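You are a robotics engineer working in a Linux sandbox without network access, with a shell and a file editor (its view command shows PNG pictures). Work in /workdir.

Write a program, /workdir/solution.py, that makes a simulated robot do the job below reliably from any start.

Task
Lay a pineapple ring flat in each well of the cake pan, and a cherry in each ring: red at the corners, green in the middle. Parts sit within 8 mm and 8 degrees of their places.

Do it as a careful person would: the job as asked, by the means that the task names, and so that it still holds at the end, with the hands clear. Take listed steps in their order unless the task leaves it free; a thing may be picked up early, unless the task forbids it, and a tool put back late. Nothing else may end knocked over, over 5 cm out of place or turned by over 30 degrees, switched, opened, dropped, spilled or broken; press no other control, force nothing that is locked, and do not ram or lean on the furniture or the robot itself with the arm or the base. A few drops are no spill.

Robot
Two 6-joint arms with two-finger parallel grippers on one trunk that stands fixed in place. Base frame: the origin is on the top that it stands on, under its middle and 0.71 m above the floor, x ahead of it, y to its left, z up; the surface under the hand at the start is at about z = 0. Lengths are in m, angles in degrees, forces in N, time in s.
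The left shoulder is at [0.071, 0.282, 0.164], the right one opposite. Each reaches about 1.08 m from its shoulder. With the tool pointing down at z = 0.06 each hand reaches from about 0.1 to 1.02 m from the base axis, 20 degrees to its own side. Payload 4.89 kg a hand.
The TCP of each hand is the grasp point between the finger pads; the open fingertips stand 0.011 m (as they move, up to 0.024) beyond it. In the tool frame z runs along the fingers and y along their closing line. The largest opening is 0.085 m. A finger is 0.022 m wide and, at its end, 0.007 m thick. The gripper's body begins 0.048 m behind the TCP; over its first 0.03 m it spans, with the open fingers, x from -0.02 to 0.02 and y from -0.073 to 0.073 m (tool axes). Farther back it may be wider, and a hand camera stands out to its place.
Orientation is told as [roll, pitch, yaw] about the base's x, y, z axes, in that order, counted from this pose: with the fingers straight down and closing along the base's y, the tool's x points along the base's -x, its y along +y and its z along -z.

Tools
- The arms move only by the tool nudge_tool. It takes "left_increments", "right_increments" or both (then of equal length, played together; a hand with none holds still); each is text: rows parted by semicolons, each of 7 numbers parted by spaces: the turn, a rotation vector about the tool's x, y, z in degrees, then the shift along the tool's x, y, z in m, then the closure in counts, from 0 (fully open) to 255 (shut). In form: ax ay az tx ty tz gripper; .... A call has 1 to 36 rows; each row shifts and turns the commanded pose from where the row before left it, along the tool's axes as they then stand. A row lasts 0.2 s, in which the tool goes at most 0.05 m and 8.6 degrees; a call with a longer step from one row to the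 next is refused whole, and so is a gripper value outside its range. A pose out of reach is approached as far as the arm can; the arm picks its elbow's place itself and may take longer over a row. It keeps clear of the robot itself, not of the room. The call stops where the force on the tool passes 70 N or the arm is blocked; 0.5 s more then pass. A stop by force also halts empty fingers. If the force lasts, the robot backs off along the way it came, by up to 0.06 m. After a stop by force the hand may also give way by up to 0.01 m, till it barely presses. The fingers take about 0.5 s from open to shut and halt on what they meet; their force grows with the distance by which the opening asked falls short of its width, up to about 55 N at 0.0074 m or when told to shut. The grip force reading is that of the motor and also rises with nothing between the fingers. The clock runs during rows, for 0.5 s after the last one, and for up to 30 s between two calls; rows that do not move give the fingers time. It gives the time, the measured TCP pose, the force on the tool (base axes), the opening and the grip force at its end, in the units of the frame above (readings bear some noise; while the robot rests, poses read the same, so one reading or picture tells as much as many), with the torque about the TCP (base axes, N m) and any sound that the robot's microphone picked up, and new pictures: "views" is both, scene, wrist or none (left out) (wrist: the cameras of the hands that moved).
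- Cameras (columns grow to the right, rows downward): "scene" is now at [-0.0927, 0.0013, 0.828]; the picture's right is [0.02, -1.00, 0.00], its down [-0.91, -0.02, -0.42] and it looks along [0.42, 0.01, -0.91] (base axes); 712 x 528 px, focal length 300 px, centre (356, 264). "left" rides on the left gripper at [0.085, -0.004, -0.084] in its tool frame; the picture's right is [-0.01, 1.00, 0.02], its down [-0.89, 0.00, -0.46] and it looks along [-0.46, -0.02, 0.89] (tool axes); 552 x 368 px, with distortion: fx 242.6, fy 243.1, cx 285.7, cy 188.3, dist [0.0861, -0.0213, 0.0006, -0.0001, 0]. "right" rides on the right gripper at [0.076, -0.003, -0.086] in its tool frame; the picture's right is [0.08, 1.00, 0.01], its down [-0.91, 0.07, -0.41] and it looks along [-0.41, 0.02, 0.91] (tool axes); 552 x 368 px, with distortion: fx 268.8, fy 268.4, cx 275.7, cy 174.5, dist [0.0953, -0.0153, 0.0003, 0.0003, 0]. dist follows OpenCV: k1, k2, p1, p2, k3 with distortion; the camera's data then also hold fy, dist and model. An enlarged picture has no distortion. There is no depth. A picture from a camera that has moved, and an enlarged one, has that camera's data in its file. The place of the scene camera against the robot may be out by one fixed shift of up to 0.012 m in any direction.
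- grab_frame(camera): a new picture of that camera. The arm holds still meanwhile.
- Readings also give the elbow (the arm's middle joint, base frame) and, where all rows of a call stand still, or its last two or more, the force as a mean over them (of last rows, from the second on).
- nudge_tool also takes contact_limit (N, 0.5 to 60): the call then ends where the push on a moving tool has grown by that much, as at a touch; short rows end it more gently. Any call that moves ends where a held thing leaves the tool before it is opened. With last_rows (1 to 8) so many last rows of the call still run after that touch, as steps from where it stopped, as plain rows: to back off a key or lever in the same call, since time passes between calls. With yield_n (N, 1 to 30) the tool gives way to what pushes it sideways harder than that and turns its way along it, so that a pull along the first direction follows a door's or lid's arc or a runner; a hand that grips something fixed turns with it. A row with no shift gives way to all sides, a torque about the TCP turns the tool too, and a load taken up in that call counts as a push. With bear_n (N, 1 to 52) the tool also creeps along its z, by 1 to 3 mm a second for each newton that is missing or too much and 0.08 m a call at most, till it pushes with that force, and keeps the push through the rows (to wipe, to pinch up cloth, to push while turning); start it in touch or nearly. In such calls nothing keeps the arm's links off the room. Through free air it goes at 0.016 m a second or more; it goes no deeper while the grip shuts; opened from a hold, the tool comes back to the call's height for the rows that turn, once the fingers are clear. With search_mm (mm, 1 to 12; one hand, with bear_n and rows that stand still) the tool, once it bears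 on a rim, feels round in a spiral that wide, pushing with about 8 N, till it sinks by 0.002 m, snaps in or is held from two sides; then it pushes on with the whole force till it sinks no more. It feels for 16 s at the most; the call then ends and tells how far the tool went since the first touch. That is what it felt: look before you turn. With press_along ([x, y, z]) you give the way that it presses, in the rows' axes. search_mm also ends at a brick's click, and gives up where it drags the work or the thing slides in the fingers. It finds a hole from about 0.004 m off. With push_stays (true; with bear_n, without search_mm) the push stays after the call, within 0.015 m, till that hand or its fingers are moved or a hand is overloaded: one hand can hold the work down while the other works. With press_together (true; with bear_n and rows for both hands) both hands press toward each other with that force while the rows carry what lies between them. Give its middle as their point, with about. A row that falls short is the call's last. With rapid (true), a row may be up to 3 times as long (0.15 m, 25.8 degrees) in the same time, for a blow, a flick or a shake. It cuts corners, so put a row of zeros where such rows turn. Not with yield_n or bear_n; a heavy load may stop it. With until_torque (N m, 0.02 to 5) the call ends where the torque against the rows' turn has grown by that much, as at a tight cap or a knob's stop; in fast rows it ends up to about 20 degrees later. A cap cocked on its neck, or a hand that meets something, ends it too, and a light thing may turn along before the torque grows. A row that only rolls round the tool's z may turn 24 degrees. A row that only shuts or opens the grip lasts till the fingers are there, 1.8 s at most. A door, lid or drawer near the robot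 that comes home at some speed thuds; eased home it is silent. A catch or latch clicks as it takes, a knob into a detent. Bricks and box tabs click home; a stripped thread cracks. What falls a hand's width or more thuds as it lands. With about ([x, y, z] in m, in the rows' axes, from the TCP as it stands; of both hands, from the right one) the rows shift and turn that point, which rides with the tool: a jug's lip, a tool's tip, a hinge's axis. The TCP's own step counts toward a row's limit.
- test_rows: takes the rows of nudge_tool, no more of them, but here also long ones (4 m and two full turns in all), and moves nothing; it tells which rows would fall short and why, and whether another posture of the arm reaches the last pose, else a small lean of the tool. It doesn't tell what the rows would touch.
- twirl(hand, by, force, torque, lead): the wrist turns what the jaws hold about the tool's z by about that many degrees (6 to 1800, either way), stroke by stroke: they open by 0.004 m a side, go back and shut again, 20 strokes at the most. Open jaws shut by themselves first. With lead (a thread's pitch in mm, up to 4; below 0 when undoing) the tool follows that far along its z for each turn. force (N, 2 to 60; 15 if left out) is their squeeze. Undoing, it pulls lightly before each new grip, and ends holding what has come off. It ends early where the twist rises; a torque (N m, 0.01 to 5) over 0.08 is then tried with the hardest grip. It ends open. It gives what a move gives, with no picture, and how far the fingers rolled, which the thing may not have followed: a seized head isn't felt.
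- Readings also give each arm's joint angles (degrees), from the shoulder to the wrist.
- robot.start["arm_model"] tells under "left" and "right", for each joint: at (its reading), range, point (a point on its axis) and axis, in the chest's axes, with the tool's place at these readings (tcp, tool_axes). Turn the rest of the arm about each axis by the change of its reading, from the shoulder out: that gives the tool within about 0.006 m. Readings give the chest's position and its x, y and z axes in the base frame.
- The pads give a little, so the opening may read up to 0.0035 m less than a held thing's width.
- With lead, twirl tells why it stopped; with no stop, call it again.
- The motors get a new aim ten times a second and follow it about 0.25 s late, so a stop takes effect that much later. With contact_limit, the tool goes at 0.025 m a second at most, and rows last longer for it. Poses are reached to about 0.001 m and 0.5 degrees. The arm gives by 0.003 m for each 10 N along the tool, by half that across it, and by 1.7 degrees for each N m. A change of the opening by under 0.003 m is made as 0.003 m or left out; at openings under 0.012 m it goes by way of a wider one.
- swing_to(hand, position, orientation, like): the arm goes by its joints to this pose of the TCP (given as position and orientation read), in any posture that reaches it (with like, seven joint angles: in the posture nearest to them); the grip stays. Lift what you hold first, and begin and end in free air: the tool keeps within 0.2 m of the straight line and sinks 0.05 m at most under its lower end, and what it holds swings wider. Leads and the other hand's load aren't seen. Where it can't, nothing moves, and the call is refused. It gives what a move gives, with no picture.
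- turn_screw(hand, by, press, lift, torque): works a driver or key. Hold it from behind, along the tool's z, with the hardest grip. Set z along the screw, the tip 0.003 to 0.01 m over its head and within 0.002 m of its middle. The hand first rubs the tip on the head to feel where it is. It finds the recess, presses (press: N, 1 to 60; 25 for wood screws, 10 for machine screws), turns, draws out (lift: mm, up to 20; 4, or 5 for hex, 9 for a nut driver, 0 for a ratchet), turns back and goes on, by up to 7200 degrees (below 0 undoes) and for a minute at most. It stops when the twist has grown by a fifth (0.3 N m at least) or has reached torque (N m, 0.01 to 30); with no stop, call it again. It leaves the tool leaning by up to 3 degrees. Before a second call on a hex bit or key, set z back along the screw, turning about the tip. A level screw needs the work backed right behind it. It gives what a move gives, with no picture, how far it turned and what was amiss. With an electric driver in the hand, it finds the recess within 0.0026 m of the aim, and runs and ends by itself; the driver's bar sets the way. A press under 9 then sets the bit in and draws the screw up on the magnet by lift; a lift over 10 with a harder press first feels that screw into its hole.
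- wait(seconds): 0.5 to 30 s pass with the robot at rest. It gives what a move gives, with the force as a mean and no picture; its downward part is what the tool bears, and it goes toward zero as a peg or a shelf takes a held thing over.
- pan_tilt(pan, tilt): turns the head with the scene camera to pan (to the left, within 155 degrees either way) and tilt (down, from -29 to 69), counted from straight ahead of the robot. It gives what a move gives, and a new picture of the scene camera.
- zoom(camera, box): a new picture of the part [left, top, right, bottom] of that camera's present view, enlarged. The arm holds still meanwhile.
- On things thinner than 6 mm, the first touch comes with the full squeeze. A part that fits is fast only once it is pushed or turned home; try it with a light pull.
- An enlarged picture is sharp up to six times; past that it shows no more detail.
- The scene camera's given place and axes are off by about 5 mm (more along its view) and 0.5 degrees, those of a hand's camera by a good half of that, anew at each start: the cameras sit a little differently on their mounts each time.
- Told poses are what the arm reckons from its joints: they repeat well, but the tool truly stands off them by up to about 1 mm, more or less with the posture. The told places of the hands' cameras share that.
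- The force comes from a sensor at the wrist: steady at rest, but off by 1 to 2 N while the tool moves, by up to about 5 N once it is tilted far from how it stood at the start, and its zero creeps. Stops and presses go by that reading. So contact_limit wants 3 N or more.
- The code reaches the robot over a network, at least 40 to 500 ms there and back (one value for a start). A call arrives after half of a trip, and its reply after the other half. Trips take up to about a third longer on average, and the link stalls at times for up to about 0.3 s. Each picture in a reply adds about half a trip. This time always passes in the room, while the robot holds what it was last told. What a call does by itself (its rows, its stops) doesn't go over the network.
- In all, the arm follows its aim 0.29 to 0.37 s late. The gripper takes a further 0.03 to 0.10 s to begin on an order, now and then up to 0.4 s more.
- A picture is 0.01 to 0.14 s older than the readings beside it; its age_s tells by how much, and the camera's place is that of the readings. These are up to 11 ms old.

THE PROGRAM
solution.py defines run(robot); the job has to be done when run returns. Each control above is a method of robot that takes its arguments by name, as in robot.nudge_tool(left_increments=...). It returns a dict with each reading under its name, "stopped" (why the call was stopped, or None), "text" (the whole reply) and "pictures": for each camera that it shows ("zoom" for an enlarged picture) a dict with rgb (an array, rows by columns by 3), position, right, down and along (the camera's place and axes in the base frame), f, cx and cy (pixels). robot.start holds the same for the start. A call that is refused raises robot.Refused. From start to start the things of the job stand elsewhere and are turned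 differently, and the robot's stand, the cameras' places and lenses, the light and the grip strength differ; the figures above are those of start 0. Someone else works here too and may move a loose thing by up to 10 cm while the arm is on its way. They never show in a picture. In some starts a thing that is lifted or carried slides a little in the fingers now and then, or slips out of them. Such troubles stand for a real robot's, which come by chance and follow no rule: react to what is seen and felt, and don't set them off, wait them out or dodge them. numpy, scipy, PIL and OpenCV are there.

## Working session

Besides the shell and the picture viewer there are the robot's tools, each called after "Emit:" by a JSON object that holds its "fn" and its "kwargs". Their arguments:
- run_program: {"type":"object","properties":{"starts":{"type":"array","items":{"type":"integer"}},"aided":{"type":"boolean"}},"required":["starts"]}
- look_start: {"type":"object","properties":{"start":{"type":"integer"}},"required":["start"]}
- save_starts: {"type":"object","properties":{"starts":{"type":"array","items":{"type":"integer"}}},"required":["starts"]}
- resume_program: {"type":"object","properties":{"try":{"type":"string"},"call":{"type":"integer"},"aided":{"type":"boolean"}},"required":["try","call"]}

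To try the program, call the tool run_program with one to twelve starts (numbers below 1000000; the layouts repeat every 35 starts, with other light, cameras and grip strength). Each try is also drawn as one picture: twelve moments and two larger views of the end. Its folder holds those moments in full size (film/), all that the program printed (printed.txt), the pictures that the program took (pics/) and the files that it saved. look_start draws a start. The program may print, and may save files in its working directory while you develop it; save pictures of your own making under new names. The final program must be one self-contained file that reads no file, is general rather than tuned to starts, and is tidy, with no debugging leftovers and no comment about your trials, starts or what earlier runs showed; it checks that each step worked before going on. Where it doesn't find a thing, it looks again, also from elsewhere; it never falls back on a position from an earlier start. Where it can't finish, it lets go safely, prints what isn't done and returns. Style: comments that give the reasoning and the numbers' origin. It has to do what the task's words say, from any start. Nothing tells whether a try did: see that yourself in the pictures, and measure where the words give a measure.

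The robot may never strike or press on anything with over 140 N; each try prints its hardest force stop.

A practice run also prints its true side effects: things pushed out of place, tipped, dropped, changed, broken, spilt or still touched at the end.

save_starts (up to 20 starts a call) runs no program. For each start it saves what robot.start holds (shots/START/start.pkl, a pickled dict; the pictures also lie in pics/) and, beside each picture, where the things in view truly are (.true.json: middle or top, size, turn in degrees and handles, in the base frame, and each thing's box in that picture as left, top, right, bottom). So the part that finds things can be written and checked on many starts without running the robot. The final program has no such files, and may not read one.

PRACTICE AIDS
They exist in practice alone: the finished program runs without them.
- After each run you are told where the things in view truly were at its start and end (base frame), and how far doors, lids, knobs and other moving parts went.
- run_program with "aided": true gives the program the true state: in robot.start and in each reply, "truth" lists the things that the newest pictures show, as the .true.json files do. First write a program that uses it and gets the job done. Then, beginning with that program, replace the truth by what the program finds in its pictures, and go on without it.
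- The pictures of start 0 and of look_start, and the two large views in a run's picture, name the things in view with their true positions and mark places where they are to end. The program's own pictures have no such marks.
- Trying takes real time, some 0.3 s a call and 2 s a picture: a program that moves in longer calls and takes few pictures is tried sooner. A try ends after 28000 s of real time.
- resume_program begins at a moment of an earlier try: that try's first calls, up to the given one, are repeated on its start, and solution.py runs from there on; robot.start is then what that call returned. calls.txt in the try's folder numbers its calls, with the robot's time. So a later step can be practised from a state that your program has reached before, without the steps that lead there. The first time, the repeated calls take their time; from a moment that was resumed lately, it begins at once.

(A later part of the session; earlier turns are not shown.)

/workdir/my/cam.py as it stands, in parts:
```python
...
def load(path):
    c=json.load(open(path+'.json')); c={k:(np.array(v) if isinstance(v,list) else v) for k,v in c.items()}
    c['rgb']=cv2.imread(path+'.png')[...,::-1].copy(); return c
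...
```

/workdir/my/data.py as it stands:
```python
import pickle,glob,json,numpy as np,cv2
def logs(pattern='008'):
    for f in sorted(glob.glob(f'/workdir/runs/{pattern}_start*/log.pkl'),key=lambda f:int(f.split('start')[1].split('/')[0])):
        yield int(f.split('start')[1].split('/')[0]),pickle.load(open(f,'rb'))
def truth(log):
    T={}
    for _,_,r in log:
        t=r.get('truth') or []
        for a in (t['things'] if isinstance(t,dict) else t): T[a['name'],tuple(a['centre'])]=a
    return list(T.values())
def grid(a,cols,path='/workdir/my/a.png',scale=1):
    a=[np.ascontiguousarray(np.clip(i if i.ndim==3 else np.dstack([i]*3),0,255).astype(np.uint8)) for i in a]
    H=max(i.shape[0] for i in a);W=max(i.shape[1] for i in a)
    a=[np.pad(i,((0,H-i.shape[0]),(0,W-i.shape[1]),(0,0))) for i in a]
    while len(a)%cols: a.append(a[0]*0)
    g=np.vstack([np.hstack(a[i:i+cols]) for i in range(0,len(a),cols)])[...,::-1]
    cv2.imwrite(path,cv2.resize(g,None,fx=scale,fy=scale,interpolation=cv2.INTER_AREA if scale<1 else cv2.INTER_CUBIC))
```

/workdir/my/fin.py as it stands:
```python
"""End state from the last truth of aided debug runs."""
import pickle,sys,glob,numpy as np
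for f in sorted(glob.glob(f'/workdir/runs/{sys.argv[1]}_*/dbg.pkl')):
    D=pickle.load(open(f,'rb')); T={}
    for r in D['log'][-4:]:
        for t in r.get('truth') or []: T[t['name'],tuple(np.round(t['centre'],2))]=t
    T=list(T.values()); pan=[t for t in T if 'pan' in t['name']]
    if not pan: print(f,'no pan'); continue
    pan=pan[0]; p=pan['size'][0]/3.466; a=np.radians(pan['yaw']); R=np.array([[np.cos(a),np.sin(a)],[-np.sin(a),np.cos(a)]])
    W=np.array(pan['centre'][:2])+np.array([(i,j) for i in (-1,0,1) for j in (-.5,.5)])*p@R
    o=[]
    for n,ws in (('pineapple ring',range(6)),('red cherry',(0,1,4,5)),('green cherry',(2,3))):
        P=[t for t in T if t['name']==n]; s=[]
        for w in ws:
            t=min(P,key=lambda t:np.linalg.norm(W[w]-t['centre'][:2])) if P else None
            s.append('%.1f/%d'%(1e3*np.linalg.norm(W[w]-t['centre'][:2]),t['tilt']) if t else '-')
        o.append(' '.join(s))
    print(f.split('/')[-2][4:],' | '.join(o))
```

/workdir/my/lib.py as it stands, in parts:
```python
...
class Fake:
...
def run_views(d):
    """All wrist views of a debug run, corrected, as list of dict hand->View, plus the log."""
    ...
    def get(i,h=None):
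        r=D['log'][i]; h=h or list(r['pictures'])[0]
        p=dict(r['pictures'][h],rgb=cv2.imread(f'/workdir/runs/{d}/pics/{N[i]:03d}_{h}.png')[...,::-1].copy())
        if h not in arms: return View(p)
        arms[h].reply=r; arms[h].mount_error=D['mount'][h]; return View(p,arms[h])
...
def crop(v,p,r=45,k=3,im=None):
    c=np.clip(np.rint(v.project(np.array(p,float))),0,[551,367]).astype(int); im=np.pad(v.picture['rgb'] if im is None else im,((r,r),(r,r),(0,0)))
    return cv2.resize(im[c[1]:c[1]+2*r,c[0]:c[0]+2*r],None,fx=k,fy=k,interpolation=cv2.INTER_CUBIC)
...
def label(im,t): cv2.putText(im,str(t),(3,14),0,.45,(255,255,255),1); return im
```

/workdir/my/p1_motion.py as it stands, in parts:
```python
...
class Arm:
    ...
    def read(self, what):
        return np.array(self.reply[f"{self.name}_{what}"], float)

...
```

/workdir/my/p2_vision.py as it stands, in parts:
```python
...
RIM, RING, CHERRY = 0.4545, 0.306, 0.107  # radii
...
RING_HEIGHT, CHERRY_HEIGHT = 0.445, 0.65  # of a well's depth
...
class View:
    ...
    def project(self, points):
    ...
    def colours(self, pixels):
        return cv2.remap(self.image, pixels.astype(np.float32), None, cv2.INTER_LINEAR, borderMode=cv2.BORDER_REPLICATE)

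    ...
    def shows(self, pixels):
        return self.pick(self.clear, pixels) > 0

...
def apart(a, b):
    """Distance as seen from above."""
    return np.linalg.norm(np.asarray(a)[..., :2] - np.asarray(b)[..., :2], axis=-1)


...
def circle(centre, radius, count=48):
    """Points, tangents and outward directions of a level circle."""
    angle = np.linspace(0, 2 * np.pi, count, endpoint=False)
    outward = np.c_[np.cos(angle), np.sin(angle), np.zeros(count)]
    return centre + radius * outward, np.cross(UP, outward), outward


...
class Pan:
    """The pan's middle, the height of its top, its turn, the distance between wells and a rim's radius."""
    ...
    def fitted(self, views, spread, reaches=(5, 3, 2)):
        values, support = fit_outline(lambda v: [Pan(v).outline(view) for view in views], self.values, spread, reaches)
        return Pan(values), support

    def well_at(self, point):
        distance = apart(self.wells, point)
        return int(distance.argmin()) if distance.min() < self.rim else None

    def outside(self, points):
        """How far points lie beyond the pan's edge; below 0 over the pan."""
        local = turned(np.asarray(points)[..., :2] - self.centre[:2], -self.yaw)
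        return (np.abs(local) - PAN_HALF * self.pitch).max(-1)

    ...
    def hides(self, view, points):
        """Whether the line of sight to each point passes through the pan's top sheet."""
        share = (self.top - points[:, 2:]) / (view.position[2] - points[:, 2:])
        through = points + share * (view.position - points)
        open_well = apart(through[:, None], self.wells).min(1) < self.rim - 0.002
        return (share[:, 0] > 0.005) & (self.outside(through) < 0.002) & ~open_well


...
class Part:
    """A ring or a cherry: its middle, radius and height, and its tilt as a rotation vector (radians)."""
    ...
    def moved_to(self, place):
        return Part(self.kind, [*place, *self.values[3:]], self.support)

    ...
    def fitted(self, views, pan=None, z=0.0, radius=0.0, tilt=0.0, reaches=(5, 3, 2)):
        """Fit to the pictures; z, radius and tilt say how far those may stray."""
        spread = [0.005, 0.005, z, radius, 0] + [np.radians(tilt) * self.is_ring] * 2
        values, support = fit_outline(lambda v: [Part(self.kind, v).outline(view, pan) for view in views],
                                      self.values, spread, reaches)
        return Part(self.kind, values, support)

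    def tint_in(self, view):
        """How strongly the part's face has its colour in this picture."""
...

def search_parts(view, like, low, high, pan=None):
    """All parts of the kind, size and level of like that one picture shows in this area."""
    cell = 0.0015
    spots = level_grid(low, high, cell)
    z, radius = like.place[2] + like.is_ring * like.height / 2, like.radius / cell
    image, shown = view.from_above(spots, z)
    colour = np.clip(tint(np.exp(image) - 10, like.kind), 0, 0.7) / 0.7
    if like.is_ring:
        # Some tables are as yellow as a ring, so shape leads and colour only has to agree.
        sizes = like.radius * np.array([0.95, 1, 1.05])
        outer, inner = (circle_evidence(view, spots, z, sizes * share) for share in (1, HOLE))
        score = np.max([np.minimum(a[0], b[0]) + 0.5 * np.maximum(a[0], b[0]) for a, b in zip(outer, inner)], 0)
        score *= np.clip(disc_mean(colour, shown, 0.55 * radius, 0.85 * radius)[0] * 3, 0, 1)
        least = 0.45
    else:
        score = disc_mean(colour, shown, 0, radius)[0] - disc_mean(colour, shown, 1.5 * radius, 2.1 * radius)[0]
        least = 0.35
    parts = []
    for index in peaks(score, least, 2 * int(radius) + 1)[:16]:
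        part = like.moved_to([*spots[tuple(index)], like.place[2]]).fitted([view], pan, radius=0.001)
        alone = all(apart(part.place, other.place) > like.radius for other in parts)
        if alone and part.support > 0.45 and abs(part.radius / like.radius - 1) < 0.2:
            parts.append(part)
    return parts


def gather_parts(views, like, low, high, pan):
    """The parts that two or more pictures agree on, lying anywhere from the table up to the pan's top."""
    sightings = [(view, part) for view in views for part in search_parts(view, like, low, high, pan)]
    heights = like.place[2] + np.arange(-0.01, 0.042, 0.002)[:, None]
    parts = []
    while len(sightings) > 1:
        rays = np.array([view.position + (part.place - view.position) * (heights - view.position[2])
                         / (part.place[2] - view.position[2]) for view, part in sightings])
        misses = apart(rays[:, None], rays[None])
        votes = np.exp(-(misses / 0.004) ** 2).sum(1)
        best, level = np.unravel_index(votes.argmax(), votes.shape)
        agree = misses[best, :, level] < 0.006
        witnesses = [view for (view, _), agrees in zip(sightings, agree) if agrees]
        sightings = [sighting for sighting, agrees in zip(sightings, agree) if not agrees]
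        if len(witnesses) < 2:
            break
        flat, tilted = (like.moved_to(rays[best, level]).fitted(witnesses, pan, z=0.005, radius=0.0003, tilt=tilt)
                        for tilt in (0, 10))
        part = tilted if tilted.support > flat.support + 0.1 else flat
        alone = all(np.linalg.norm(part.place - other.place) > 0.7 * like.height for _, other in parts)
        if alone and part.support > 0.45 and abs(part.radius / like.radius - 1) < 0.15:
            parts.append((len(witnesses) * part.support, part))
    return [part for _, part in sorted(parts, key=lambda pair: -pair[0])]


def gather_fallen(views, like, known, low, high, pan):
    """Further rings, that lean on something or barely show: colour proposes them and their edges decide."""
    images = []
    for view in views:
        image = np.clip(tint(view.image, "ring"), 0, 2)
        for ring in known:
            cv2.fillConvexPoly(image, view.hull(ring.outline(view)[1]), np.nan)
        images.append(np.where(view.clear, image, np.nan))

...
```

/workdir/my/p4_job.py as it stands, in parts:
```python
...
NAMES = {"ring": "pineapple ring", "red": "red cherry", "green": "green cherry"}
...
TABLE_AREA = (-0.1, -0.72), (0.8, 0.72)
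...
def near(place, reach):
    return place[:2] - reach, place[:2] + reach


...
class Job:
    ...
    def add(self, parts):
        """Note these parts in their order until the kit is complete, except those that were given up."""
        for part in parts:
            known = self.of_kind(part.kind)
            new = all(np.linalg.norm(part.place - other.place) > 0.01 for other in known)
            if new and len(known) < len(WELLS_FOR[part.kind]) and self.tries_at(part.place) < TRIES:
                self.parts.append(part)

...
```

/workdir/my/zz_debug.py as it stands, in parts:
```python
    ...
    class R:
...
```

Emit:
{"fn": "run_program", "kwargs": {"starts": [0,7,9,19,35,70,161,82], "aided": true}}

```text
start 0: the program ran to its end; ended at 702 s after 320 calls; force stops 0; side effects: none; picture: runs/026_start0/film.png
truly, at the start (base frame, m): grey cake pan middle [0.281, 0.027, 0.016], turned -83.0 degrees; pineapple ring middle [0.216, 0.424, 0.01], turned 95.0 degrees; pineapple ring middle [0.224, 0.33, 0.01], turned 142.0 degrees; pineapple ring middle [0.3, 0.431, 0.01], turned -171.0 degrees; pineapple ring middle [0.308, 0.338, 0.01], turned -124.0 degrees; pineapple ring middle [0.383, 0.439, 0.01], turned -77.0 degrees; pineapple ring middle [0.392, 0.345, 0.01], turned -30.0 degrees; red cherry middle [0.284, -0.345, 0.013], turned -78.0 degrees; green cherry middle [0.239, -0.212, 0.013], turned -114.0 degrees; red cherry middle [0.28, -0.245, 0.013], turned -29.0 degrees; red cherry middle [0.323, -0.251, 0.013], turned 83.0 degrees; green cherry middle [0.208, -0.28, 0.013], turned 21.0 degrees; red cherry middle [0.234, -0.307, 0.013], turned -95.0 degrees; lid middle [0.542, 0.289, 0.1], turned 101.0 degrees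; tea tin middle [0.542, 0.289, 0.052], turned 101.0 degrees; cake leaflet middle [0.566, -0.074, 0.124], turned -92.0 degrees
truly, at the end (base frame, m): grey cake pan middle [0.281, 0.027, 0.016], turned -83.0 degrees; pineapple ring middle [0.317, 0.131, 0.01], turned 95.0 degrees; pineapple ring middle [0.234, 0.02, 0.01], turned 142.0 degrees; pineapple ring middle [0.219, 0.118, 0.01], turned -171.0 degrees; pineapple ring middle [0.343, -0.065, 0.01], turned -123.0 degrees; pineapple ring middle [0.331, 0.033, 0.01], turned -77.0 degrees; pineapple ring middle [0.247, -0.077, 0.01], turned -30.0 degrees; red cherry middle [0.247, -0.075, 0.013], turned -77.0 degrees; green cherry middle [0.33, 0.034, 0.013], turned -113.0 degrees; red cherry middle [0.317, 0.132, 0.013], turned -28.0 degrees; red cherry middle [0.219, 0.119, 0.013], turned 82.0 degrees; green cherry middle [0.233, 0.021, 0.013], turned 18.0 degrees; red cherry middle [0.343, -0.063, 0.013], turned -96.0 degrees
Done: each well holds its ring and its cherry.

start 7: the program ran to its end; ended at 778 s after 320 calls; force stops 0; side effects: none; picture: runs/026_start7/film.png
truly, at the start (base frame, m): grey cake pan middle [0.301, 0.001, 0.012], turned 175.0 degrees; pineapple ring middle [0.196, 0.445, 0.007], turned 105.0 degrees; pineapple ring middle [0.224, 0.34, 0.007], turned 152.0 degrees; pineapple ring middle [0.288, 0.469, 0.007], turned -161.0 degrees; pineapple ring middle [0.315, 0.364, 0.007], turned -114.0 degrees; pineapple ring middle [0.38, 0.493, 0.007], turned -67.0 degrees; pineapple ring middle [0.407, 0.388, 0.007], turned -20.0 degrees; red cherry middle [0.369, -0.233, 0.01], turned -4.0 degrees; green cherry middle [0.377, -0.297, 0.01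], turned 37.0 degrees; red cherry middle [0.298, -0.322, 0.01], turned 15.0 degrees; red cherry middle [0.31, -0.267, 0.01], turned 76.0 degrees; green cherry middle [0.254, -0.277, 0.01], turned 46.0 degrees; red cherry middle [0.258, -0.358, 0.01], turned 80.0 degrees; cake leaflet middle [0.632, -0.029, 0.131], turned -87.0 degrees; large steel tray middle [0.302, 0.416, 0.0], turned -75.0 degrees; tumbler middle [0.585, -0.43, 0.045], turned -112.0 degrees
truly, at the end (base frame, m): grey cake pan middle [0.301, 0.001, 0.012], turned 175.0 degrees; pineapple ring middle [0.41, 0.043, 0.006], turned 45.0 degrees; pineapple ring middle [0.4, -0.058, 0.006], turned 151.0 degrees; pineapple ring middle [0.202, 0.063, 0.006], turned -162.0 degrees; pineapple ring middle [0.192, -0.041, 0.006], turned -114.0 degrees; pineapple ring middle [0.305, 0.053, 0.006], turned -68.0 degrees; pineapple ring middle [0.297, -0.05, 0.006], turned -20.0 degrees; red cherry middle [0.202, 0.064, 0.01], turned -3.0 degrees; green cherry middle [0.296, -0.051, 0.01], turned 38.0 degrees; red cherry middle [0.192, -0.042, 0.01], turned 15.0 degrees; red cherry middle [0.41, 0.043, 0.01], turned 76.0 degrees; green cherry middle [0.306, 0.053, 0.01], turned 47.0 degrees; red cherry middle [0.4, -0.058, 0.01], turned 80.0 degrees
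Done: each well holds its ring and its cherry.

start 9: the program ran to its end; ended at 721 s after 312 calls; force stops 0; side effects: none; picture: runs/026_start9/film.png
truly, at the start (base frame, m): grey cake pan middle [0.368, -0.003, 0.012], turned -94.0 degrees; pineapple ring middle [0.209, 0.435, 0.006], turned 73.0 degrees; pineapple ring middle [0.181, 0.342, 0.006], turned 120.0 degrees; pineapple ring middle [0.3, 0.406, 0.006], turned 167.0 degrees; pineapple ring middle [0.272, 0.314, 0.006], turned -146.0 degrees; pineapple ring middle [0.391, 0.378, 0.006], turned -99.0 degrees; pineapple ring middle [0.363, 0.286, 0.006], turned -52.0 degrees; red cherry middle [0.405, -0.329, 0.01], turned -173.0 degrees; green cherry middle [0.286, -0.281, 0.01], turned -66.0 degrees; red cherry middle [0.337, -0.344, 0.01], turned 20.0 degrees; red cherry middle [0.365, -0.373, 0.01], turned 177.0 degrees; green cherry middle [0.251, -0.306, 0.01], turned -145.0 degrees; red cherry middle [0.343, -0.309, 0.01], turned 171.0 degrees; lid middle [0.533, 0.306, 0.094], turned 122.0 degrees; spice jar middle [0.533, 0.306, 0.048], turned 122.0 degrees; tumbler middle [0.546, -0.317, 0.044], turned -69.0 degrees
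truly, at the end (base frame, m): grey cake pan middle [0.368, -0.003, 0.012], turned -94.0 degrees; pineapple ring middle [0.322, 0.105, 0.006], turned -46.0 degrees; pineapple ring middle [0.42, -0.006, 0.006], turned 75.0 degrees; pineapple ring middle [0.427, 0.1, 0.006], turned 166.0 degrees; pineapple ring middle [0.308, -0.106, 0.006], turned -146.0 degrees; pineapple ring middle [0.315, 0.001, 0.006], turned -99.0 degrees; pineapple ring middle [0.412, -0.114, 0.006], turned -98.0 degrees; red cherry middle [0.427, 0.1, 0.009], turned -171.0 degrees; green cherry middle [0.42, -0.004, 0.009], turned -66.0 degrees; red cherry middle [0.309, -0.106, 0.009], turned 21.0 degrees; red cherry middle [0.414, -0.114, 0.009], turned 177.0 degrees; green cherry middle [0.316, 0.002, 0.009], turned -146.0 degrees; red cherry middle [0.322, 0.104, 0.009], turned 171.0 degrees
Done: each well holds its ring and its cherry.

start 19: the program ran to its end; ended at 691 s after 319 calls; force stops 0; side effects: none; picture: runs/026_start19/film.png
truly, at the start (base frame, m): grey cake pan middle [0.262, -0.075, 0.01], turned 160.0 degrees; pineapple ring middle [0.264, 0.291, 0.004], turned 95.0 degrees; pineapple ring middle [0.272, 0.198, 0.004], turned 142.0 degrees; pineapple ring middle [0.355, 0.299, 0.004], turned -171.0 degrees; pineapple ring middle [0.364, 0.206, 0.004], turned -124.0 degrees; pineapple ring middle [0.447, 0.306, 0.004], turned -77.0 degrees; pineapple ring middle [0.456, 0.214, 0.004], turned -30.0 degrees; red cherry middle [0.202, -0.387, 0.007], turned -164.0 degrees; green cherry middle [0.289, -0.455, 0.007], turned -43.0 degrees; red cherry middle [0.209, -0.471, 0.007], turned 95.0 degrees; red cherry middle [0.329, -0.43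, 0.007], turned 67.0 degrees; green cherry middle [0.237, -0.386, 0.007], turned 178.0 degrees; red cherry middle [0.335, -0.373, 0.007], turned -123.0 degrees; tumbler middle [0.379, -0.602, 0.041], turned 9.0 degrees; cake leaflet middle [0.636, -0.117, 0.132], turned -92.0 degrees; small steel tray middle [0.273, -0.418, -0.003], turned -72.0 degrees
truly, at the end (base frame, m): grey cake pan middle [0.262, -0.075, 0.01], turned 160.0 degrees; pineapple ring middle [0.374, -0.06, 0.004], turned 95.0 degrees; pineapple ring middle [0.338, -0.156, 0.004], turned 142.0 degrees; pineapple ring middle [0.185, 0.006, 0.004], turned -171.0 degrees; pineapple ring middle [0.152, -0.089, 0.004], turned -124.0 degrees; pineapple ring middle [0.28, -0.027, 0.004], turned -77.0 degrees; pineapple ring middle [0.247, -0.122, 0.004], turned -30.0 degrees; red cherry middle [0.152, -0.089, 0.008], turned -163.0 degrees; green cherry middle [0.246, -0.122, 0.008], turned -43.0 degrees; red cherry middle [0.339, -0.157, 0.008], turned 110.0 degrees; red cherry middle [0.373, -0.06, 0.008], turned 67.0 degrees; green cherry middle [0.28, -0.027, 0.008], turned 178.0 degrees; red cherry middle [0.186, 0.005, 0.008], turned -123.0 degrees
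Done: each well holds its ring and its cherry.

start 35: the program ran to its end; ended at 1115 s after 411 calls; force stops 0; side effects: none; picture: runs/026_start35/film.png
truly, at the start (base frame, m): grey cake pan middle [0.281, 0.027, 0.016], turned -83.0 degrees; pineapple ring middle [0.216, 0.424, 0.01], turned 95.0 degrees; pineapple ring middle [0.224, 0.33, 0.01], turned 142.0 degrees; pineapple ring middle [0.3, 0.431, 0.01], turned -171.0 degrees; pineapple ring middle [0.308, 0.338, 0.01], turned -124.0 degrees; pineapple ring middle [0.383, 0.439, 0.01], turned -77.0 degrees; pineapple ring middle [0.392, 0.345, 0.01], turned -30.0 degrees; red cherry middle [0.284, -0.345, 0.013], turned -78.0 degrees; green cherry middle [0.239, -0.212, 0.013], turned -114.0 degrees; red cherry middle [0.28, -0.245, 0.013], turned -29.0 degrees; red cherry middle [0.323, -0.251, 0.013], turned 83.0 degrees; green cherry middle [0.208, -0.28, 0.013], turned 21.0 degrees; red cherry middle [0.234, -0.307, 0.013], turned -95.0 degrees; lid middle [0.542, 0.289, 0.1], turned 101.0 degrees; cake leaflet middle [0.566, -0.074, 0.124], turned -92.0 degrees; tea tin middle [0.542, 0.289, 0.052], turned 101.0 degrees
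truly, at the end (base frame, m): grey cake pan middle [0.282, 0.027, 0.016], turned -83.0 degrees; pineapple ring middle [0.318, 0.13, 0.01], turned 94.0 degrees; pineapple ring middle [0.234, 0.02, 0.01], turned 142.0 degrees; pineapple ring middle [0.221, 0.117, 0.01], turned -171.0 degrees; pineapple ring middle [0.345, -0.066, 0.01], turned -122.0 degrees; pineapple ring middle [0.331, 0.033, 0.01], turned -77.0 degrees; pineapple ring middle [0.246, -0.077, 0.01], turned -30.0 degrees; red cherry middle [0.345, -0.064, 0.013], turned -78.0 degrees; green cherry middle [0.331, 0.034, 0.013], turned -114.0 degrees; red cherry middle [0.318, 0.131, 0.013], turned -27.0 degrees; red cherry middle [0.221, 0.119, 0.013], turned 81.0 degrees; green cherry middle [0.236, 0.021, 0.013], turned 15.0 degrees; red cherry middle [0.235, -0.308, 0.013], turned -96.0 degrees
Looking again: a red cherry is missing
Looking again: a red cherry is missing
Looking again: a red cherry is missing
Looking again: a red cherry is missing
Looking again: a red cherry is missing
Not in place: 1 x red cherry

start 70: the program ran to its end; ended at 716 s after 318 calls; force stops 0; side effects: none; picture: runs/026_start70/film.png
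truly, at the start (base frame, m): grey cake pan middle [0.281, 0.027, 0.016], turned -83.0 degrees; pineapple ring middle [0.216, 0.424, 0.01], turned 95.0 degrees; pineapple ring middle [0.224, 0.33, 0.01], turned 142.0 degrees; pineapple ring middle [0.3, 0.431, 0.01], turned -171.0 degrees; pineapple ring middle [0.308, 0.338, 0.01], turned -124.0 degrees; pineapple ring middle [0.383, 0.439, 0.01], turned -77.0 degrees; pineapple ring middle [0.392, 0.345, 0.01], turned -30.0 degrees; red cherry middle [0.284, -0.345, 0.013], turned -78.0 degrees; green cherry middle [0.239, -0.212, 0.013], turned -114.0 degrees; red cherry middle [0.28, -0.245, 0.013], turned -29.0 degrees; red cherry middle [0.323, -0.251, 0.013], turned 83.0 degrees; green cherry middle [0.208, -0.28, 0.013], turned 21.0 degrees; red cherry middle [0.234, -0.307, 0.013], turned -95.0 degrees; cake leaflet middle [0.568, -0.074, 0.124], turned -92.0 degrees; lid middle [0.542, 0.289, 0.1], turned 101.0 degrees; lid middle [0.534, 0.532, 0.1], turned -94.0 degrees
truly, at the end (base frame, m): grey cake pan middle [0.281, 0.027, 0.016], turned -83.0 degrees; pineapple ring middle [0.318, 0.13, 0.01], turned 95.0 degrees; pineapple ring middle [0.233, 0.02, 0.01], turned 143.0 degrees; pineapple ring middle [0.22, 0.117, 0.01], turned -171.0 degrees; pineapple ring middle [0.342, -0.063, 0.01], turned -124.0 degrees; pineapple ring middle [0.33, 0.034, 0.01], turned -77.0 degrees; pineapple ring middle [0.247, -0.077, 0.01], turned -30.0 degrees; red cherry middle [0.247, -0.076, 0.013], turned -77.0 degrees; green cherry middle [0.331, 0.034, 0.013], turned -114.0 degrees; red cherry middle [0.32, 0.13, 0.013], turned -28.0 degrees; red cherry middle [0.221, 0.118, 0.013], turned 82.0 degrees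; green cherry middle [0.233, 0.02, 0.013], turned 21.0 degrees; red cherry middle [0.343, -0.064, 0.013], turned -89.0 degrees
Looking again: a red cherry is not where it was
Done: each well holds its ring and its cherry.

start 161: the program ran to its end; ended at 684 s after 308 calls; force stops 0; side effects: none; picture: runs/026_start161/film.png
truly, at the start (base frame, m): grey cake pan middle [0.349, -0.016, 0.013], turned -99.0 degrees; pineapple ring middle [0.352, 0.401, 0.006], turned 81.0 degrees; pineapple ring middle [0.335, 0.296, 0.006], turned 128.0 degrees; pineapple ring middle [0.449, 0.385, 0.006], turned 175.0 degrees; pineapple ring middle [0.432, 0.279, 0.006], turned -138.0 degrees; pineapple ring middle [0.546, 0.369, 0.006], turned -91.0 degrees; pineapple ring middle [0.529, 0.263, 0.006], turned -44.0 degrees; red cherry middle [0.177, -0.244, 0.01], turned 78.0 degrees; green cherry middle [0.227, -0.262, 0.01], turned -48.0 degrees; red cherry middle [0.156, -0.31, 0.01], turned -14.0 degrees; red cherry middle [0.262, -0.344, 0.01], turned -95.0 degrees; green cherry middle [0.267, -0.27, 0.01], turned -67.0 degrees; red cherry middle [0.193, -0.304, 0.01], turned 32.0 degrees; cake leaflet middle [0.6, -0.181, 0.133], turned -99.0 degrees; lid middle [0.657, 0.171, 0.095], turned 88.0 degrees; spice jar middle [0.657, 0.171, 0.048], turned 88.0 degrees
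truly, at the end (base frame, m): grey cake pan middle [0.349, -0.016, 0.013], turned -99.0 degrees; pineapple ring middle [0.313, 0.097, 0.007], turned 81.0 degrees; pineapple ring middle [0.296, -0.008, 0.007], turned 128.0 degrees; pineapple ring middle [0.422, 0.082, 0.007], turned 175.0 degrees; pineapple ring middle [0.389, -0.13, 0.007], turned -139.0 degrees; pineapple ring middle [0.403, -0.025, 0.007], turned -93.0 degrees; pineapple ring middle [0.281, -0.114, 0.007], turned -30.0 degrees; red cherry middle [0.421, 0.084, 0.01], turned 136.0 degrees; green cherry middle [0.403, -0.024, 0.01], turned -48.0 degrees; red cherry middle [0.388, -0.129, 0.01], turned 1.0 degrees; red cherry middle [0.282, -0.114, 0.01], turned -95.0 degrees; green cherry middle [0.297, -0.007, 0.01], turned -66.0 degrees; red cherry middle [0.314, 0.098, 0.01], turned 31.0 degrees
Done: each well holds its ring and its cherry.

start 82: the program ran to its end; ended at 715 s after 311 calls; force stops 0; side effects: none; picture: runs/026_start82/film.png
truly, at the start (base frame, m): grey cake pan middle [0.31, 0.084, 0.01], turned -92.0 degrees; pineapple ring middle [0.245, 0.372, 0.003], turned 140.0 degrees; pineapple ring middle [0.339, 0.478, 0.003], turned -173.0 degrees; pineapple ring middle [0.345, 0.378, 0.003], turned -126.0 degrees; pineapple ring middle [0.44, 0.483, 0.003], turned -79.0 degrees; pineapple ring middle [0.446, 0.384, 0.003], turned -32.0 degrees; red cherry middle [0.281, -0.287, 0.007], turned -7.0 degrees; green cherry middle [0.414, -0.328, 0.007], turned 166.0 degrees; red cherry middle [0.323, -0.32, 0.007], turned 111.0 degrees; red cherry middle [0.355, -0.309, 0.007], turned -101.0 degrees; green cherry middle [0.419, -0.224,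 0.007], turned -84.0 degrees; red cherry middle [0.362, -0.243, 0.007], turned 14.0 degrees; cake leaflet middle [0.569, 0.064, 0.124], turned -88.0 degrees; large steel tray middle [0.343, 0.428, -0.004], turned -87.0 degrees; small steel tray middle [0.356, -0.287, -0.004], turned -80.0 degrees
truly, at the end (base frame, m): grey cake pan middle [0.311, 0.086, 0.01], turned -92.0 degrees; pineapple ring middle [0.363, 0.086, 0.004], turned 62.0 degrees; pineapple ring middle [0.254, -0.016, 0.004], turned 140.0 degrees; pineapple ring middle [0.265, 0.191, 0.004], turned 173.0 degrees; pineapple ring middle [0.36, -0.019, 0.004], turned -126.0 degrees; pineapple ring middle [0.368, 0.186, 0.004], turned -79.0 degrees; pineapple ring middle [0.26, 0.088, 0.004], turned -31.0 degrees; red cherry middle [0.367, 0.187, 0.007], turned -7.0 degrees; green cherry middle [0.362, 0.084, 0.007], turned 166.0 degrees; red cherry middle [0.36, -0.019, 0.007], turned 108.0 degrees; red cherry middle [0.255, -0.016, 0.007], turned -100.0 degrees; green cherry middle [0.26, 0.087, 0.007], turned -100.0 degrees; red cherry middle [0.265, 0.191, 0.007], turned 14.0 degrees
Done: each well holds its ring and its cherry.
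```

```bash
cd /workdir/my && python3 fin.py 026; cat > c35.py <<'E'
from lib import *
d='026_start35'; D,get=run_views(d); two=[i for i,r in enumerate(D['log']) if len(r['pictures'])==2]
starts=[i for i in two if i-1 not in two]; print(starts)
P=np.array([.235,-.308,.013]); pan=Pan(D['pan']); depth=.029
like=Part('red',[0,0,pan.top-depth+CHERRY_HEIGHT*depth/2,CHERRY*pan.pitch,CHERRY_HEIGHT*depth])
ims=[]
for i in starts[:3]:
    far=[get(k,h) for k in range(i,i+5) for h in ('left','right')]
    for n,v in enumerate(far):
        if not v.shows(v.project(P)): continue
        S=[p for p in search_parts(v,like,*near(P,.06),pan) if apart(p.place,P)<.012]
        q=like.moved_to(P); f=q.fitted([v],pan,radius=.001)
        print(i,n,v.arm.name,'tint %.2f'%q.tint_in(v),'fit s%.2f r%.1f'%(f.support,f.radius*1e3),[(round(p.support,2),round(p.radius*1e3,1)) for p in S], v.colours(v.project(P)[None,None])[0,0])
        ims.append(label(crop(v,P,30,4),f'{i} {n}'))
    print([(p.place*1e3,round(p.support,2),round(p.radius*1e3,1)) for p in gather_parts(far,like,*near(P,.13),pan)])
print(like.values)
grid(ims[:15],5)
E
python3 c35.py
```

```text
start0 2.2/0 1.9/0 1.6/0 1.9/0 3.0/0 2.7/0 | 2.7/0 2.9/0 2.3/0 2.1/0 | 0.1/0 1.4/0
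start161 0.2/0 4.2/0 0.6/0 1.7/0 1.8/0 4.3/0 | 1.2/0 4.5/0 2.5/0 3.2/0 | 0.8/0 1.6/0
start19 2.7/0 0.5/0 1.6/0 2.0/0 0.5/0 1.4/0 | 2.3/0 1.3/0 1.0/0 1.4/0 | 1.6/0 1.0/0
start35 1.1/0 0.9/0 1.1/0 0.9/0 1.9/0 4.1/0 | 2.0/0 1.9/0 99.9/0 3.2/0 | 2.1/0 1.4/0
start7 1.7/0 1.6/0 0.7/0 0.7/0 1.7/0 1.7/0 | 1.7/0 1.6/0 2.6/0 1.7/0 | 0.7/0 0.7/0
start70 1.1/0 1.1/0 1.1/0 1.4/0 3.0/0 1.1/0 | 0.7/0 2.8/0 2.5/0 2.2/0 | 1.1/0 2.2/0
start82 1.9/0 2.2/0 0.5/0 1.9/0 2.1/0 1.2/0 | 1.9/0 0.9/0 1.3/0 1.2/0 | 0.9/0 0.5/0
start9 1.0/0 2.0/0 0.7/0 0.8/0 1.9/0 2.8/0 | 1.7/0 2.0/0 2.0/0 2.7/0 | 1.4/0 2.7/0
[0, 69, 78, 87, 112, 121, 130, 143]
0 7 right tint 0.55 fit s1.00 r9.2 [(np.float64(1.0), np.float64(9.2))] [131.92  60.04  56.65]
0 9 right tint 0.41 fit s1.00 r9.1 [] [137.46  70.21  69.32]
[(array([ 279.98, -244.61,   13.06]), np.float64(0.95), np.float64(9.7)), (array([ 284.84, -345.15,   12.49]), np.float64(0.93), np.float64(9.4)), (array([ 323.86, -250.32,   18.58]), np.float64(1.0), np.float64(9.4))]
69 7 right tint 0.48 fit s1.00 r9.2 [] [128.41  60.97  59.63]
69 9 right tint 0.41 fit s1.00 r9.3 [] [118.86  59.64  59.03]
[]
78 7 right tint 0.56 fit s1.00 r9.2 [(np.float64(1.0), np.float64(9.3))] [132.47  58.17  55.98]
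78 9 right tint 0.42 fit s1.00 r9.2 [] [133.53  67.85  66.49]
[]
[0.   0.   0.01 0.01 0.02 0.   0.  ]
```

View /workdir/my/a.png

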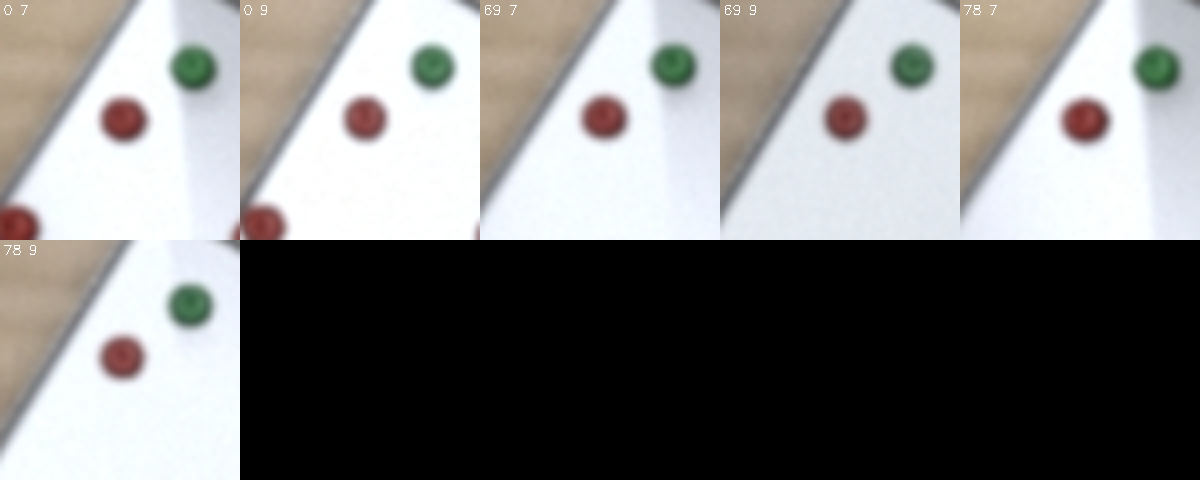

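```bash
cd /workdir/my && cat > c35b.py <<'E'
from lib import *
d='026_start35'; D,get=run_views(d)
P=np.array([.235,-.308,.013]); ims=[]
for k in range(5):
    v=get(k,'right'); im=v.picture['rgb'].copy(); im[v.clear==0]//=2; cv2.circle(im,tuple(int(x) for x in v.project(P)),14,(0,255,255),1); ims.append(im)
cv2.imwrite('b.png',np.vstack([np.hstack(ims[:3]),np.hstack(ims[3:]+[0*ims[0]])])[...,::-1])
E
python3 c35b.py
```

```text
(no output)
```

View /workdir/my/b.png

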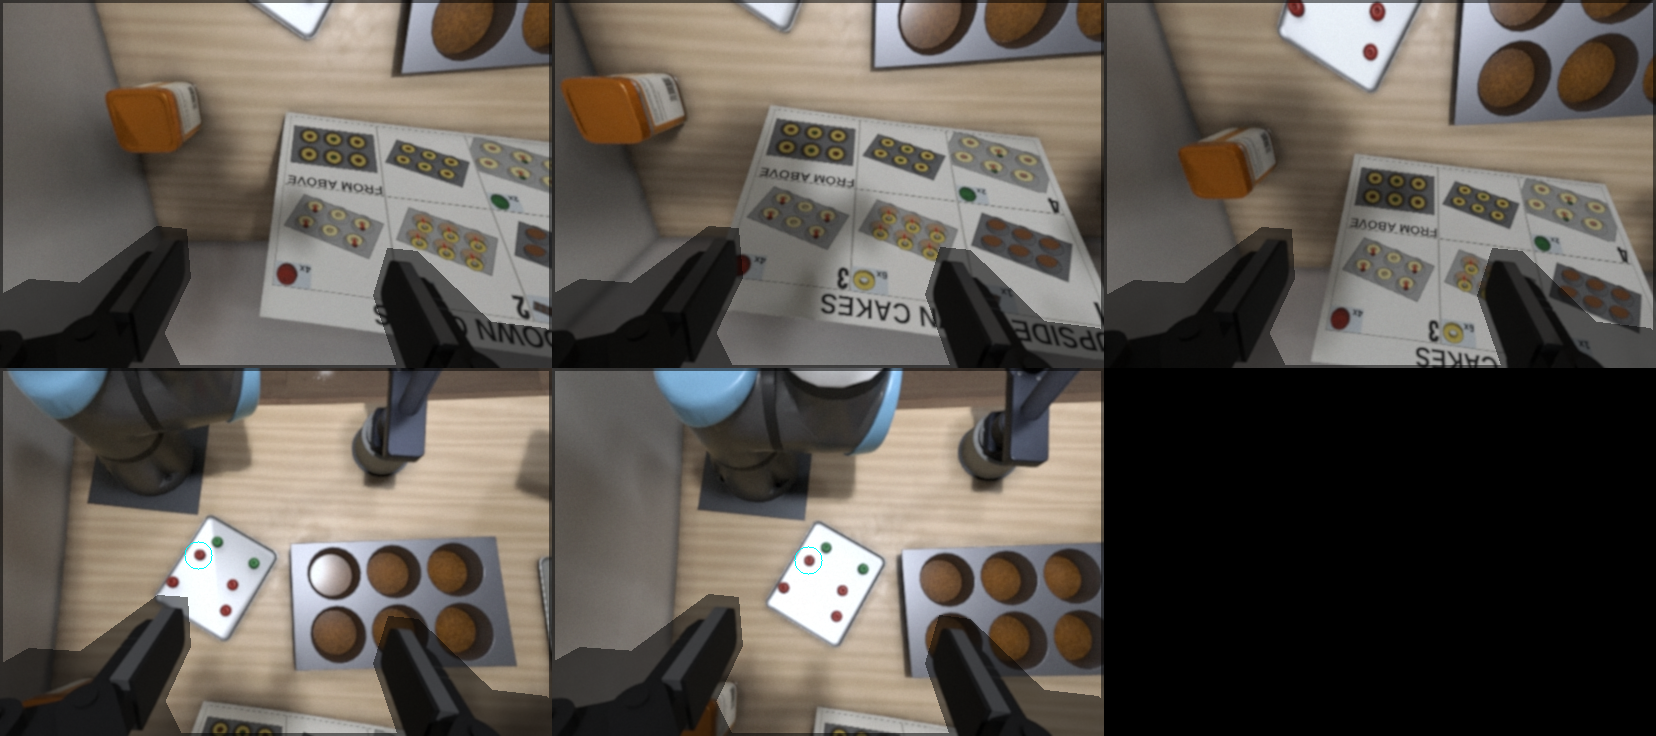

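```bash
cd /workdir/my && cat > ch.py <<'E'
from lib import *
import os
src=open('p2_vision.py').read(); a=src.index('def search_parts'); b=src.index('def gather_fallen')
exec(src[a:b].replace('least = 0.35','least = 0.12').replace('[:16]:','[:30]:\n        rank=locals().get("rank",-1)+1').replace('            parts.append(part)\n','            part.score=float(score[tuple(index)]); part.rank=rank; parts.append(part)\n').replace('        witnesses = [view for','        info=[(p.score,p.rank) for (_,p),g in zip(sightings,agree) if g]\n        witnesses = [view for').replace('            parts.append((len(w','            part.info=info\n            parts.append((len(w'))
runs=sorted(d.split('/')[-2] for d in glob.glob('/workdir/runs/0*/dbg.pkl') if d.split('/')[-2][:3] in('016','017','018','019','020','021','022','023','024','026'))
seen=set(); R=[]
for d in runs[::-1]:
    if d[4:] not in seen: seen.add(d[4:]); R.append(d)
out=[]
for d in R[int(sys.argv[1])::2]:
    try: D,get=run_views(d)
    except Exception as e: print(d,e); continue
    two=[i for i,r in enumerate(D['log']) if len(r['pictures'])==2]
    if two[:5]!=[0,1,2,3,4] or D['pan'] is None: continue
    far=[get(k,h) for k in range(5) for h in ('left','right')]
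    T={}
    for k in range(5):
        for t in D['log'][k]['truth']: T[t['name'],tuple(np.round(t['centre'],2))]=t
    T=list(T.values()); p=[t for t in T if 'pan' in t['name']][0]
    pan=Pan([*p['centre'][:2],D['pan'][2],p['yaw'],*D['pan'][4:]]); depth=.0295
    for kind in ('red','green'):
        like=Part(kind,[0,0,pan.top-depth+CHERRY_HEIGHT*depth/2,CHERRY*pan.pitch,CHERRY_HEIGHT*depth])
        TT=[np.array(t['centre']) for t in T if t['name']==NAMES[kind]]; F=gather_parts(far,like,*TABLE_AREA,pan)
        for q in F:
            V=[v for v in far if v.shows(v.project(q.place)) and not pan.hides(v,q.place[None])[0]]
            out.append(dict(d=d,kind=kind,place=q.place,true=min(apart(q.place,t) for t in TT)<.012,support=q.support,info=q.info,tints=[q.tint_in(v) for v in V],all=q.fitted(V,pan,z=.005,radius=.0003).support if V else 0,foot=q.foot-like.foot,well=pan.well_at(q.place),outside=pan.outside(q.place)))
        for t in TT:
            if all(apart(q.place,t)>=.012 for q in F): print('MISSED',d,kind,t,flush=True)
pickle.dump(out,open(f'ch{sys.argv[1]}.pkl','wb'))
E
(OMP_NUM_THREADS=1 timeout 560 python3 ch.py 0 > ch0.txt 2>&1 &  OMP_NUM_THREADS=1 timeout 560 python3 ch.py 1 > ch1.txt 2>&1; wait); cat ch0.txt ch1.txt; ls -la ch?.pkl
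```

```text
-rw-r--r-- 1 agent agent 62403 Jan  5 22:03 ch0.pkl
-rw-r--r-- 1 agent agent 70830 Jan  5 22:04 ch1.pkl
```

```bash
cd /workdir/my && python3 - <<'E'
import pickle,numpy as np
np.set_printoptions(precision=2,suppress=True,linewidth=170)
O=pickle.load(open('ch0.pkl','rb'))+pickle.load(open('ch1.pkl','rb'))
print(len({o['d'] for o in O}),'starts')
T=[o for o in O if o['true']]; F=[o for o in O if not o['true']]
sec=lambda o:sorted([s for s,r in o['info']])[-2]
def show(o): print(o['d'],o['kind'],o['place']*1e3,'2nd score %.2f rank %d sup %.2f all %.2f wit %d/%d tint %.2f foot %.0f'%(sec(o),sorted(r for s,r in o['info'])[1],o['support'],o['all'],len(o['info']),len(o['tints']),np.median(o['tints'] or [0]),o['foot']*1e3),o['well'])
print('true',len(T))
for o in sorted(T,key=sec)[:8]: show(o)
print('by tint'); [show(o) for o in sorted(T,key=lambda o:np.median(o['tints']))[:6]]
print('by all'); [show(o) for o in sorted(T,key=lambda o:o['all'])[:4]]
print('by foot'); [show(o) for o in sorted(T,key=lambda o:-abs(o['foot']))[:6]]
print('max rank',max(sorted(r for s,r in o['info'])[1] for o in T), 'views',np.bincount([len(o['tints']) for o in T]))
print('false',len(F)); F=[o for o in F if o['well'] is None]; print('outside wells',len(F))
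for o in sorted(F,key=lambda o:-np.median(o['tints'] or [0]))[:14]: show(o)
E
```

```text
48 starts
true 288
026_start35 red [ 233.91 -307.28   11.79] 2nd score 0.26 rank 9 sup 1.00 all 1.00 wit 2/2 tint 0.48 foot -0 None
026_start70 red [ 285.4  -344.82   11.52] 2nd score 0.36 rank 0 sup 0.98 all 0.95 wit 2/2 tint 0.56 foot -1 None
026_start70 red [ 280.48 -244.57   11.76] 2nd score 0.40 rank 8 sup 1.00 all 1.00 wit 3/3 tint 0.51 foot -1 None
026_start70 red [ 234.44 -306.48   11.37] 2nd score 0.40 rank 5 sup 1.00 all 1.00 wit 3/3 tint 0.54 foot -1 None
026_start35 red [ 324.04 -251.22   12.15] 2nd score 0.45 rank 2 sup 1.00 all 1.00 wit 3/3 tint 0.58 foot 0 None
023_start167 red [ 216.6  -284.49    4.16] 2nd score 0.53 rank 1 sup 1.00 all 0.99 wit 3/3 tint 0.74 foot 1 None
026_start35 green [ 208.58 -280.25   12.68] 2nd score 0.53 rank 0 sup 1.00 all 1.00 wit 2/2 tint 0.65 foot 1 None
026_start161 red [ 193.21 -304.8     8.25] 2nd score 0.53 rank 11 sup 1.00 all 1.00 wit 2/2 tint 0.71 foot -2 None
by tint
026_start35 red [ 233.91 -307.28   11.79] 2nd score 0.26 rank 9 sup 1.00 all 1.00 wit 2/2 tint 0.48 foot -0 None
026_start70 red [ 280.48 -244.57   11.76] 2nd score 0.40 rank 8 sup 1.00 all 1.00 wit 3/3 tint 0.51 foot -1 None
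026_start70 red [ 234.44 -306.48   11.37] 2nd score 0.40 rank 5 sup 1.00 all 1.00 wit 3/3 tint 0.54 foot -1 None
026_start70 red [ 285.4  -344.82   11.52] 2nd score 0.36 rank 0 sup 0.98 all 0.95 wit 2/2 tint 0.56 foot -1 None
026_start35 red [ 324.04 -251.22   12.15] 2nd score 0.45 rank 2 sup 1.00 all 1.00 wit 3/3 tint 0.58 foot 0 None
023_start166 green [ 321.37 -252.89    7.98] 2nd score 0.78 rank 0 sup 0.91 all 0.91 wit 5/4 tint 0.58 foot 4 None
by all
019_start145 green [ 193.97 -275.69    8.94] 2nd score 0.91 rank 0 sup 0.72 all 0.72 wit 4/4 tint 0.94 foot 7 None
019_start145 red [ 244.32 -279.38    9.88] 2nd score 0.94 rank 1 sup 0.73 all 0.73 wit 4/4 tint 1.01 foot 7 None
023_start169 red [ 335.43 -249.72    2.22] 2nd score 0.88 rank 0 sup 0.76 all 0.75 wit 9/9 tint 0.68 foot 2 None
019_start145 red [ 253.04 -336.42    8.41] 2nd score 0.76 rank 2 sup 0.77 all 0.76 wit 3/3 tint 0.95 foot 6 None
by foot
023_start172 red [ 318.07 -492.67    0.26] 2nd score 0.87 rank 1 sup 1.00 all 1.00 wit 2/2 tint 1.00 foot -11 None
019_start145 red [ 325.16 -327.43   12.8 ] 2nd score 0.93 rank 0 sup 0.82 all 0.82 wit 4/3 tint 1.04 foot 10 None
022_start157 green [ 291.42 -365.27   17.1 ] 2nd score 0.59 rank 1 sup 1.00 all 1.00 wit 2/2 tint 0.74 foot 9 None
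019_start145 green [ 320.63 -257.     10.22] 2nd score 0.91 rank 0 sup 0.77 all 0.79 wit 5/5 tint 0.97 foot 8 None
024_start1 green [ 330.35 -335.15   12.39] 2nd score 0.83 rank 1 sup 1.00 all 0.94 wit 3/3 tint 0.90 foot 8 None
019_start145 red [ 244.32 -279.38    9.88] 2nd score 0.94 rank 1 sup 0.73 all 0.73 wit 4/4 tint 1.01 foot 7 None
max rank 11 views [ 0  0 40 79 70 61 29  6  2  1]
false 178
outside wells 170
019_start154 red [ 565.48 -385.39   56.23] 2nd score 0.33 rank 17 sup 0.47 all 0.48 wit 2/3 tint 1.09 foot 50 None
022_start153 red [658.27 162.66  52.12] 2nd score 0.51 rank 2 sup 0.52 all 0.43 wit 4/6 tint 0.80 foot 46 None
019_start154 red [ 559.7  -406.67   28.85] 2nd score 0.32 rank 19 sup 0.66 all 0.47 wit 2/3 tint 0.63 foot 22 None
023_start173 red [ 791.24 -319.09   -1.07] 2nd score 0.50 rank 3 sup 0.50 all 0.37 wit 2/5 tint 0.54 foot -2 None
022_start163 red [560.76 296.92  18.15] 2nd score 0.41 rank 2 sup 0.50 all 0.50 wit 3/3 tint 0.44 foot 8 None
019_start148 red [ 520.35 -525.21    6.56] 2nd score 0.22 rank 4 sup 0.55 all 0.39 wit 2/3 tint 0.36 foot 3 None
019_start155 red [363.87 392.31  38.45] 2nd score 0.23 rank 2 sup 0.47 all 0.48 wit 2/2 tint 0.35 foot 33 None
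016_start2 green [ 228.01 -518.83   47.65] 2nd score 0.27 rank 3 sup 0.52 all 0.51 wit 2/3 tint 0.34 foot 40 None
023_start142 red [608.18 252.17  22.54] 2nd score 0.24 rank 8 sup 0.48 all 0.47 wit 2/5 tint 0.34 foot 15 None
023_start173 red [ 717.82 -308.88   43.54] 2nd score 0.35 rank 4 sup 0.46 all 0.54 wit 3/4 tint 0.33 foot 43 None
022_start160 red [ 409.96 -430.19    9.89] 2nd score 0.26 rank 7 sup 0.60 all 0.55 wit 3/3 tint 0.29 foot 3 None
019_start141 red [ 517.97 -451.26   35.55] 2nd score 0.24 rank 21 sup 0.53 all 0.39 wit 2/3 tint 0.28 foot 31 None
023_start172 red [440.31 410.95  52.6 ] 2nd score 0.28 rank 6 sup 0.52 all 0.38 wit 2/3 tint 0.28 foot 41 None
026_start0 red [514.52 283.92  18.15] 2nd score 0.27 rank 3 sup 0.53 all 0.57 wit 5/5 tint 0.28 foot 6 None
```

```bash
cd /workdir/my && python3 - <<'E'
import pickle,numpy as np
np.set_printoptions(precision=2,suppress=True,linewidth=170)
O=pickle.load(open('ch0.pkl','rb'))+pickle.load(open('ch1.pkl','rb'))
F=[o for o in O if not o['true'] and o['support']>.65]
sec=lambda o:sorted([s for s,r in o['info']])[-2]
def show(o): print(o['d'],o['kind'],o['place']*1e3,'2nd score %.2f rank %d sup %.2f all %.2f wit %d/%d tint %.2f foot %.0f'%(sec(o),sorted(r for s,r in o['info'])[1],o['support'],o['all'],len(o['info']),len(o['tints']),np.median(o['tints'] or [0]),o['foot']*1e3),o['well'])
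print(len(F))
for o in sorted(F,key=lambda o:-np.median(o['tints'] or [0]))[:10]: show(o)
print('on pan'); [show(o) for o in O if not o['true'] and o['outside']<.01]
E
```

```text
39
019_start154 red [ 559.7  -406.67   28.85] 2nd score 0.32 rank 19 sup 0.66 all 0.47 wit 2/3 tint 0.63 foot 22 None
024_start1 red [663.34  54.24   6.33] 2nd score 0.23 rank 25 sup 0.75 all 0.41 wit 2/5 tint 0.26 foot 1 None
019_start148 green [373.69 210.4    1.27] 2nd score 0.21 rank 1 sup 0.91 all 0.76 wit 5/9 tint 0.16 foot -2 None
019_start148 green [295.15 243.14   2.87] 2nd score 0.19 rank 2 sup 1.00 all 0.91 wit 3/5 tint 0.16 foot -0 None
019_start148 green [339.24 126.74   2.76] 2nd score 0.19 rank 2 sup 0.98 all 0.80 wit 4/7 tint 0.15 foot -0 None
023_start3 green [254.69 241.36   4.82] 2nd score 0.16 rank 5 sup 0.95 all 0.71 wit 3/5 tint 0.15 foot 5 None
022_start144 green [283.97 365.    12.63] 2nd score 0.17 rank 3 sup 0.94 all 0.96 wit 4/5 tint 0.14 foot 5 None
023_start3 green [219.83 320.34   9.93] 2nd score 0.17 rank 3 sup 0.90 all 0.71 wit 3/4 tint 0.14 foot 10 None
019_start148 green [216.27 275.46   2.96] 2nd score 0.16 rank 6 sup 1.00 all 0.90 wit 2/4 tint 0.13 foot -0 None
022_start144 green [277.39 279.47  11.15] 2nd score 0.15 rank 3 sup 0.91 all 0.99 wit 2/6 tint 0.13 foot 3 None
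on pan
026_start9 red [440.37 -79.77  38.88] 2nd score 0.13 rank 18 sup 0.45 all 0.34 wit 2/7 tint 0.04 foot 31 5
022_start144 red [209.26  22.    32.27] 2nd score 0.14 rank 17 sup 0.52 all 0.44 wit 2/5 tint 0.00 foot 25 2
022_start144 red [322.17 105.71  -1.  ] 2nd score 0.15 rank 21 sup 0.49 all 0.45 wit 2/7 tint 0.05 foot -9 1
019_start152 red [336.51 151.62  40.86] 2nd score 0.13 rank 17 sup 0.54 all 0.24 wit 2/5 tint -0.14 foot 34 1
024_start12 red [384.63 -30.25  -4.75] 2nd score 0.16 rank 10 sup 0.47 all 0.44 wit 2/6 tint 0.29 foot -11 5
023_start172 red [382.94 -98.08  26.31] 2nd score 0.18 rank 16 sup 0.51 all 0.36 wit 3/8 tint 0.16 foot 15 3
023_start172 red [ 408.6  -179.62   41.48] 2nd score 0.17 rank 13 sup 0.48 all 0.42 wit 2/8 tint 0.06 foot 30 5
019_start154 red [199.86  62.57  19.15] 2nd score 0.14 rank 10 sup 0.55 all 0.43 wit 2/4 tint 0.17 foot 13 4
```

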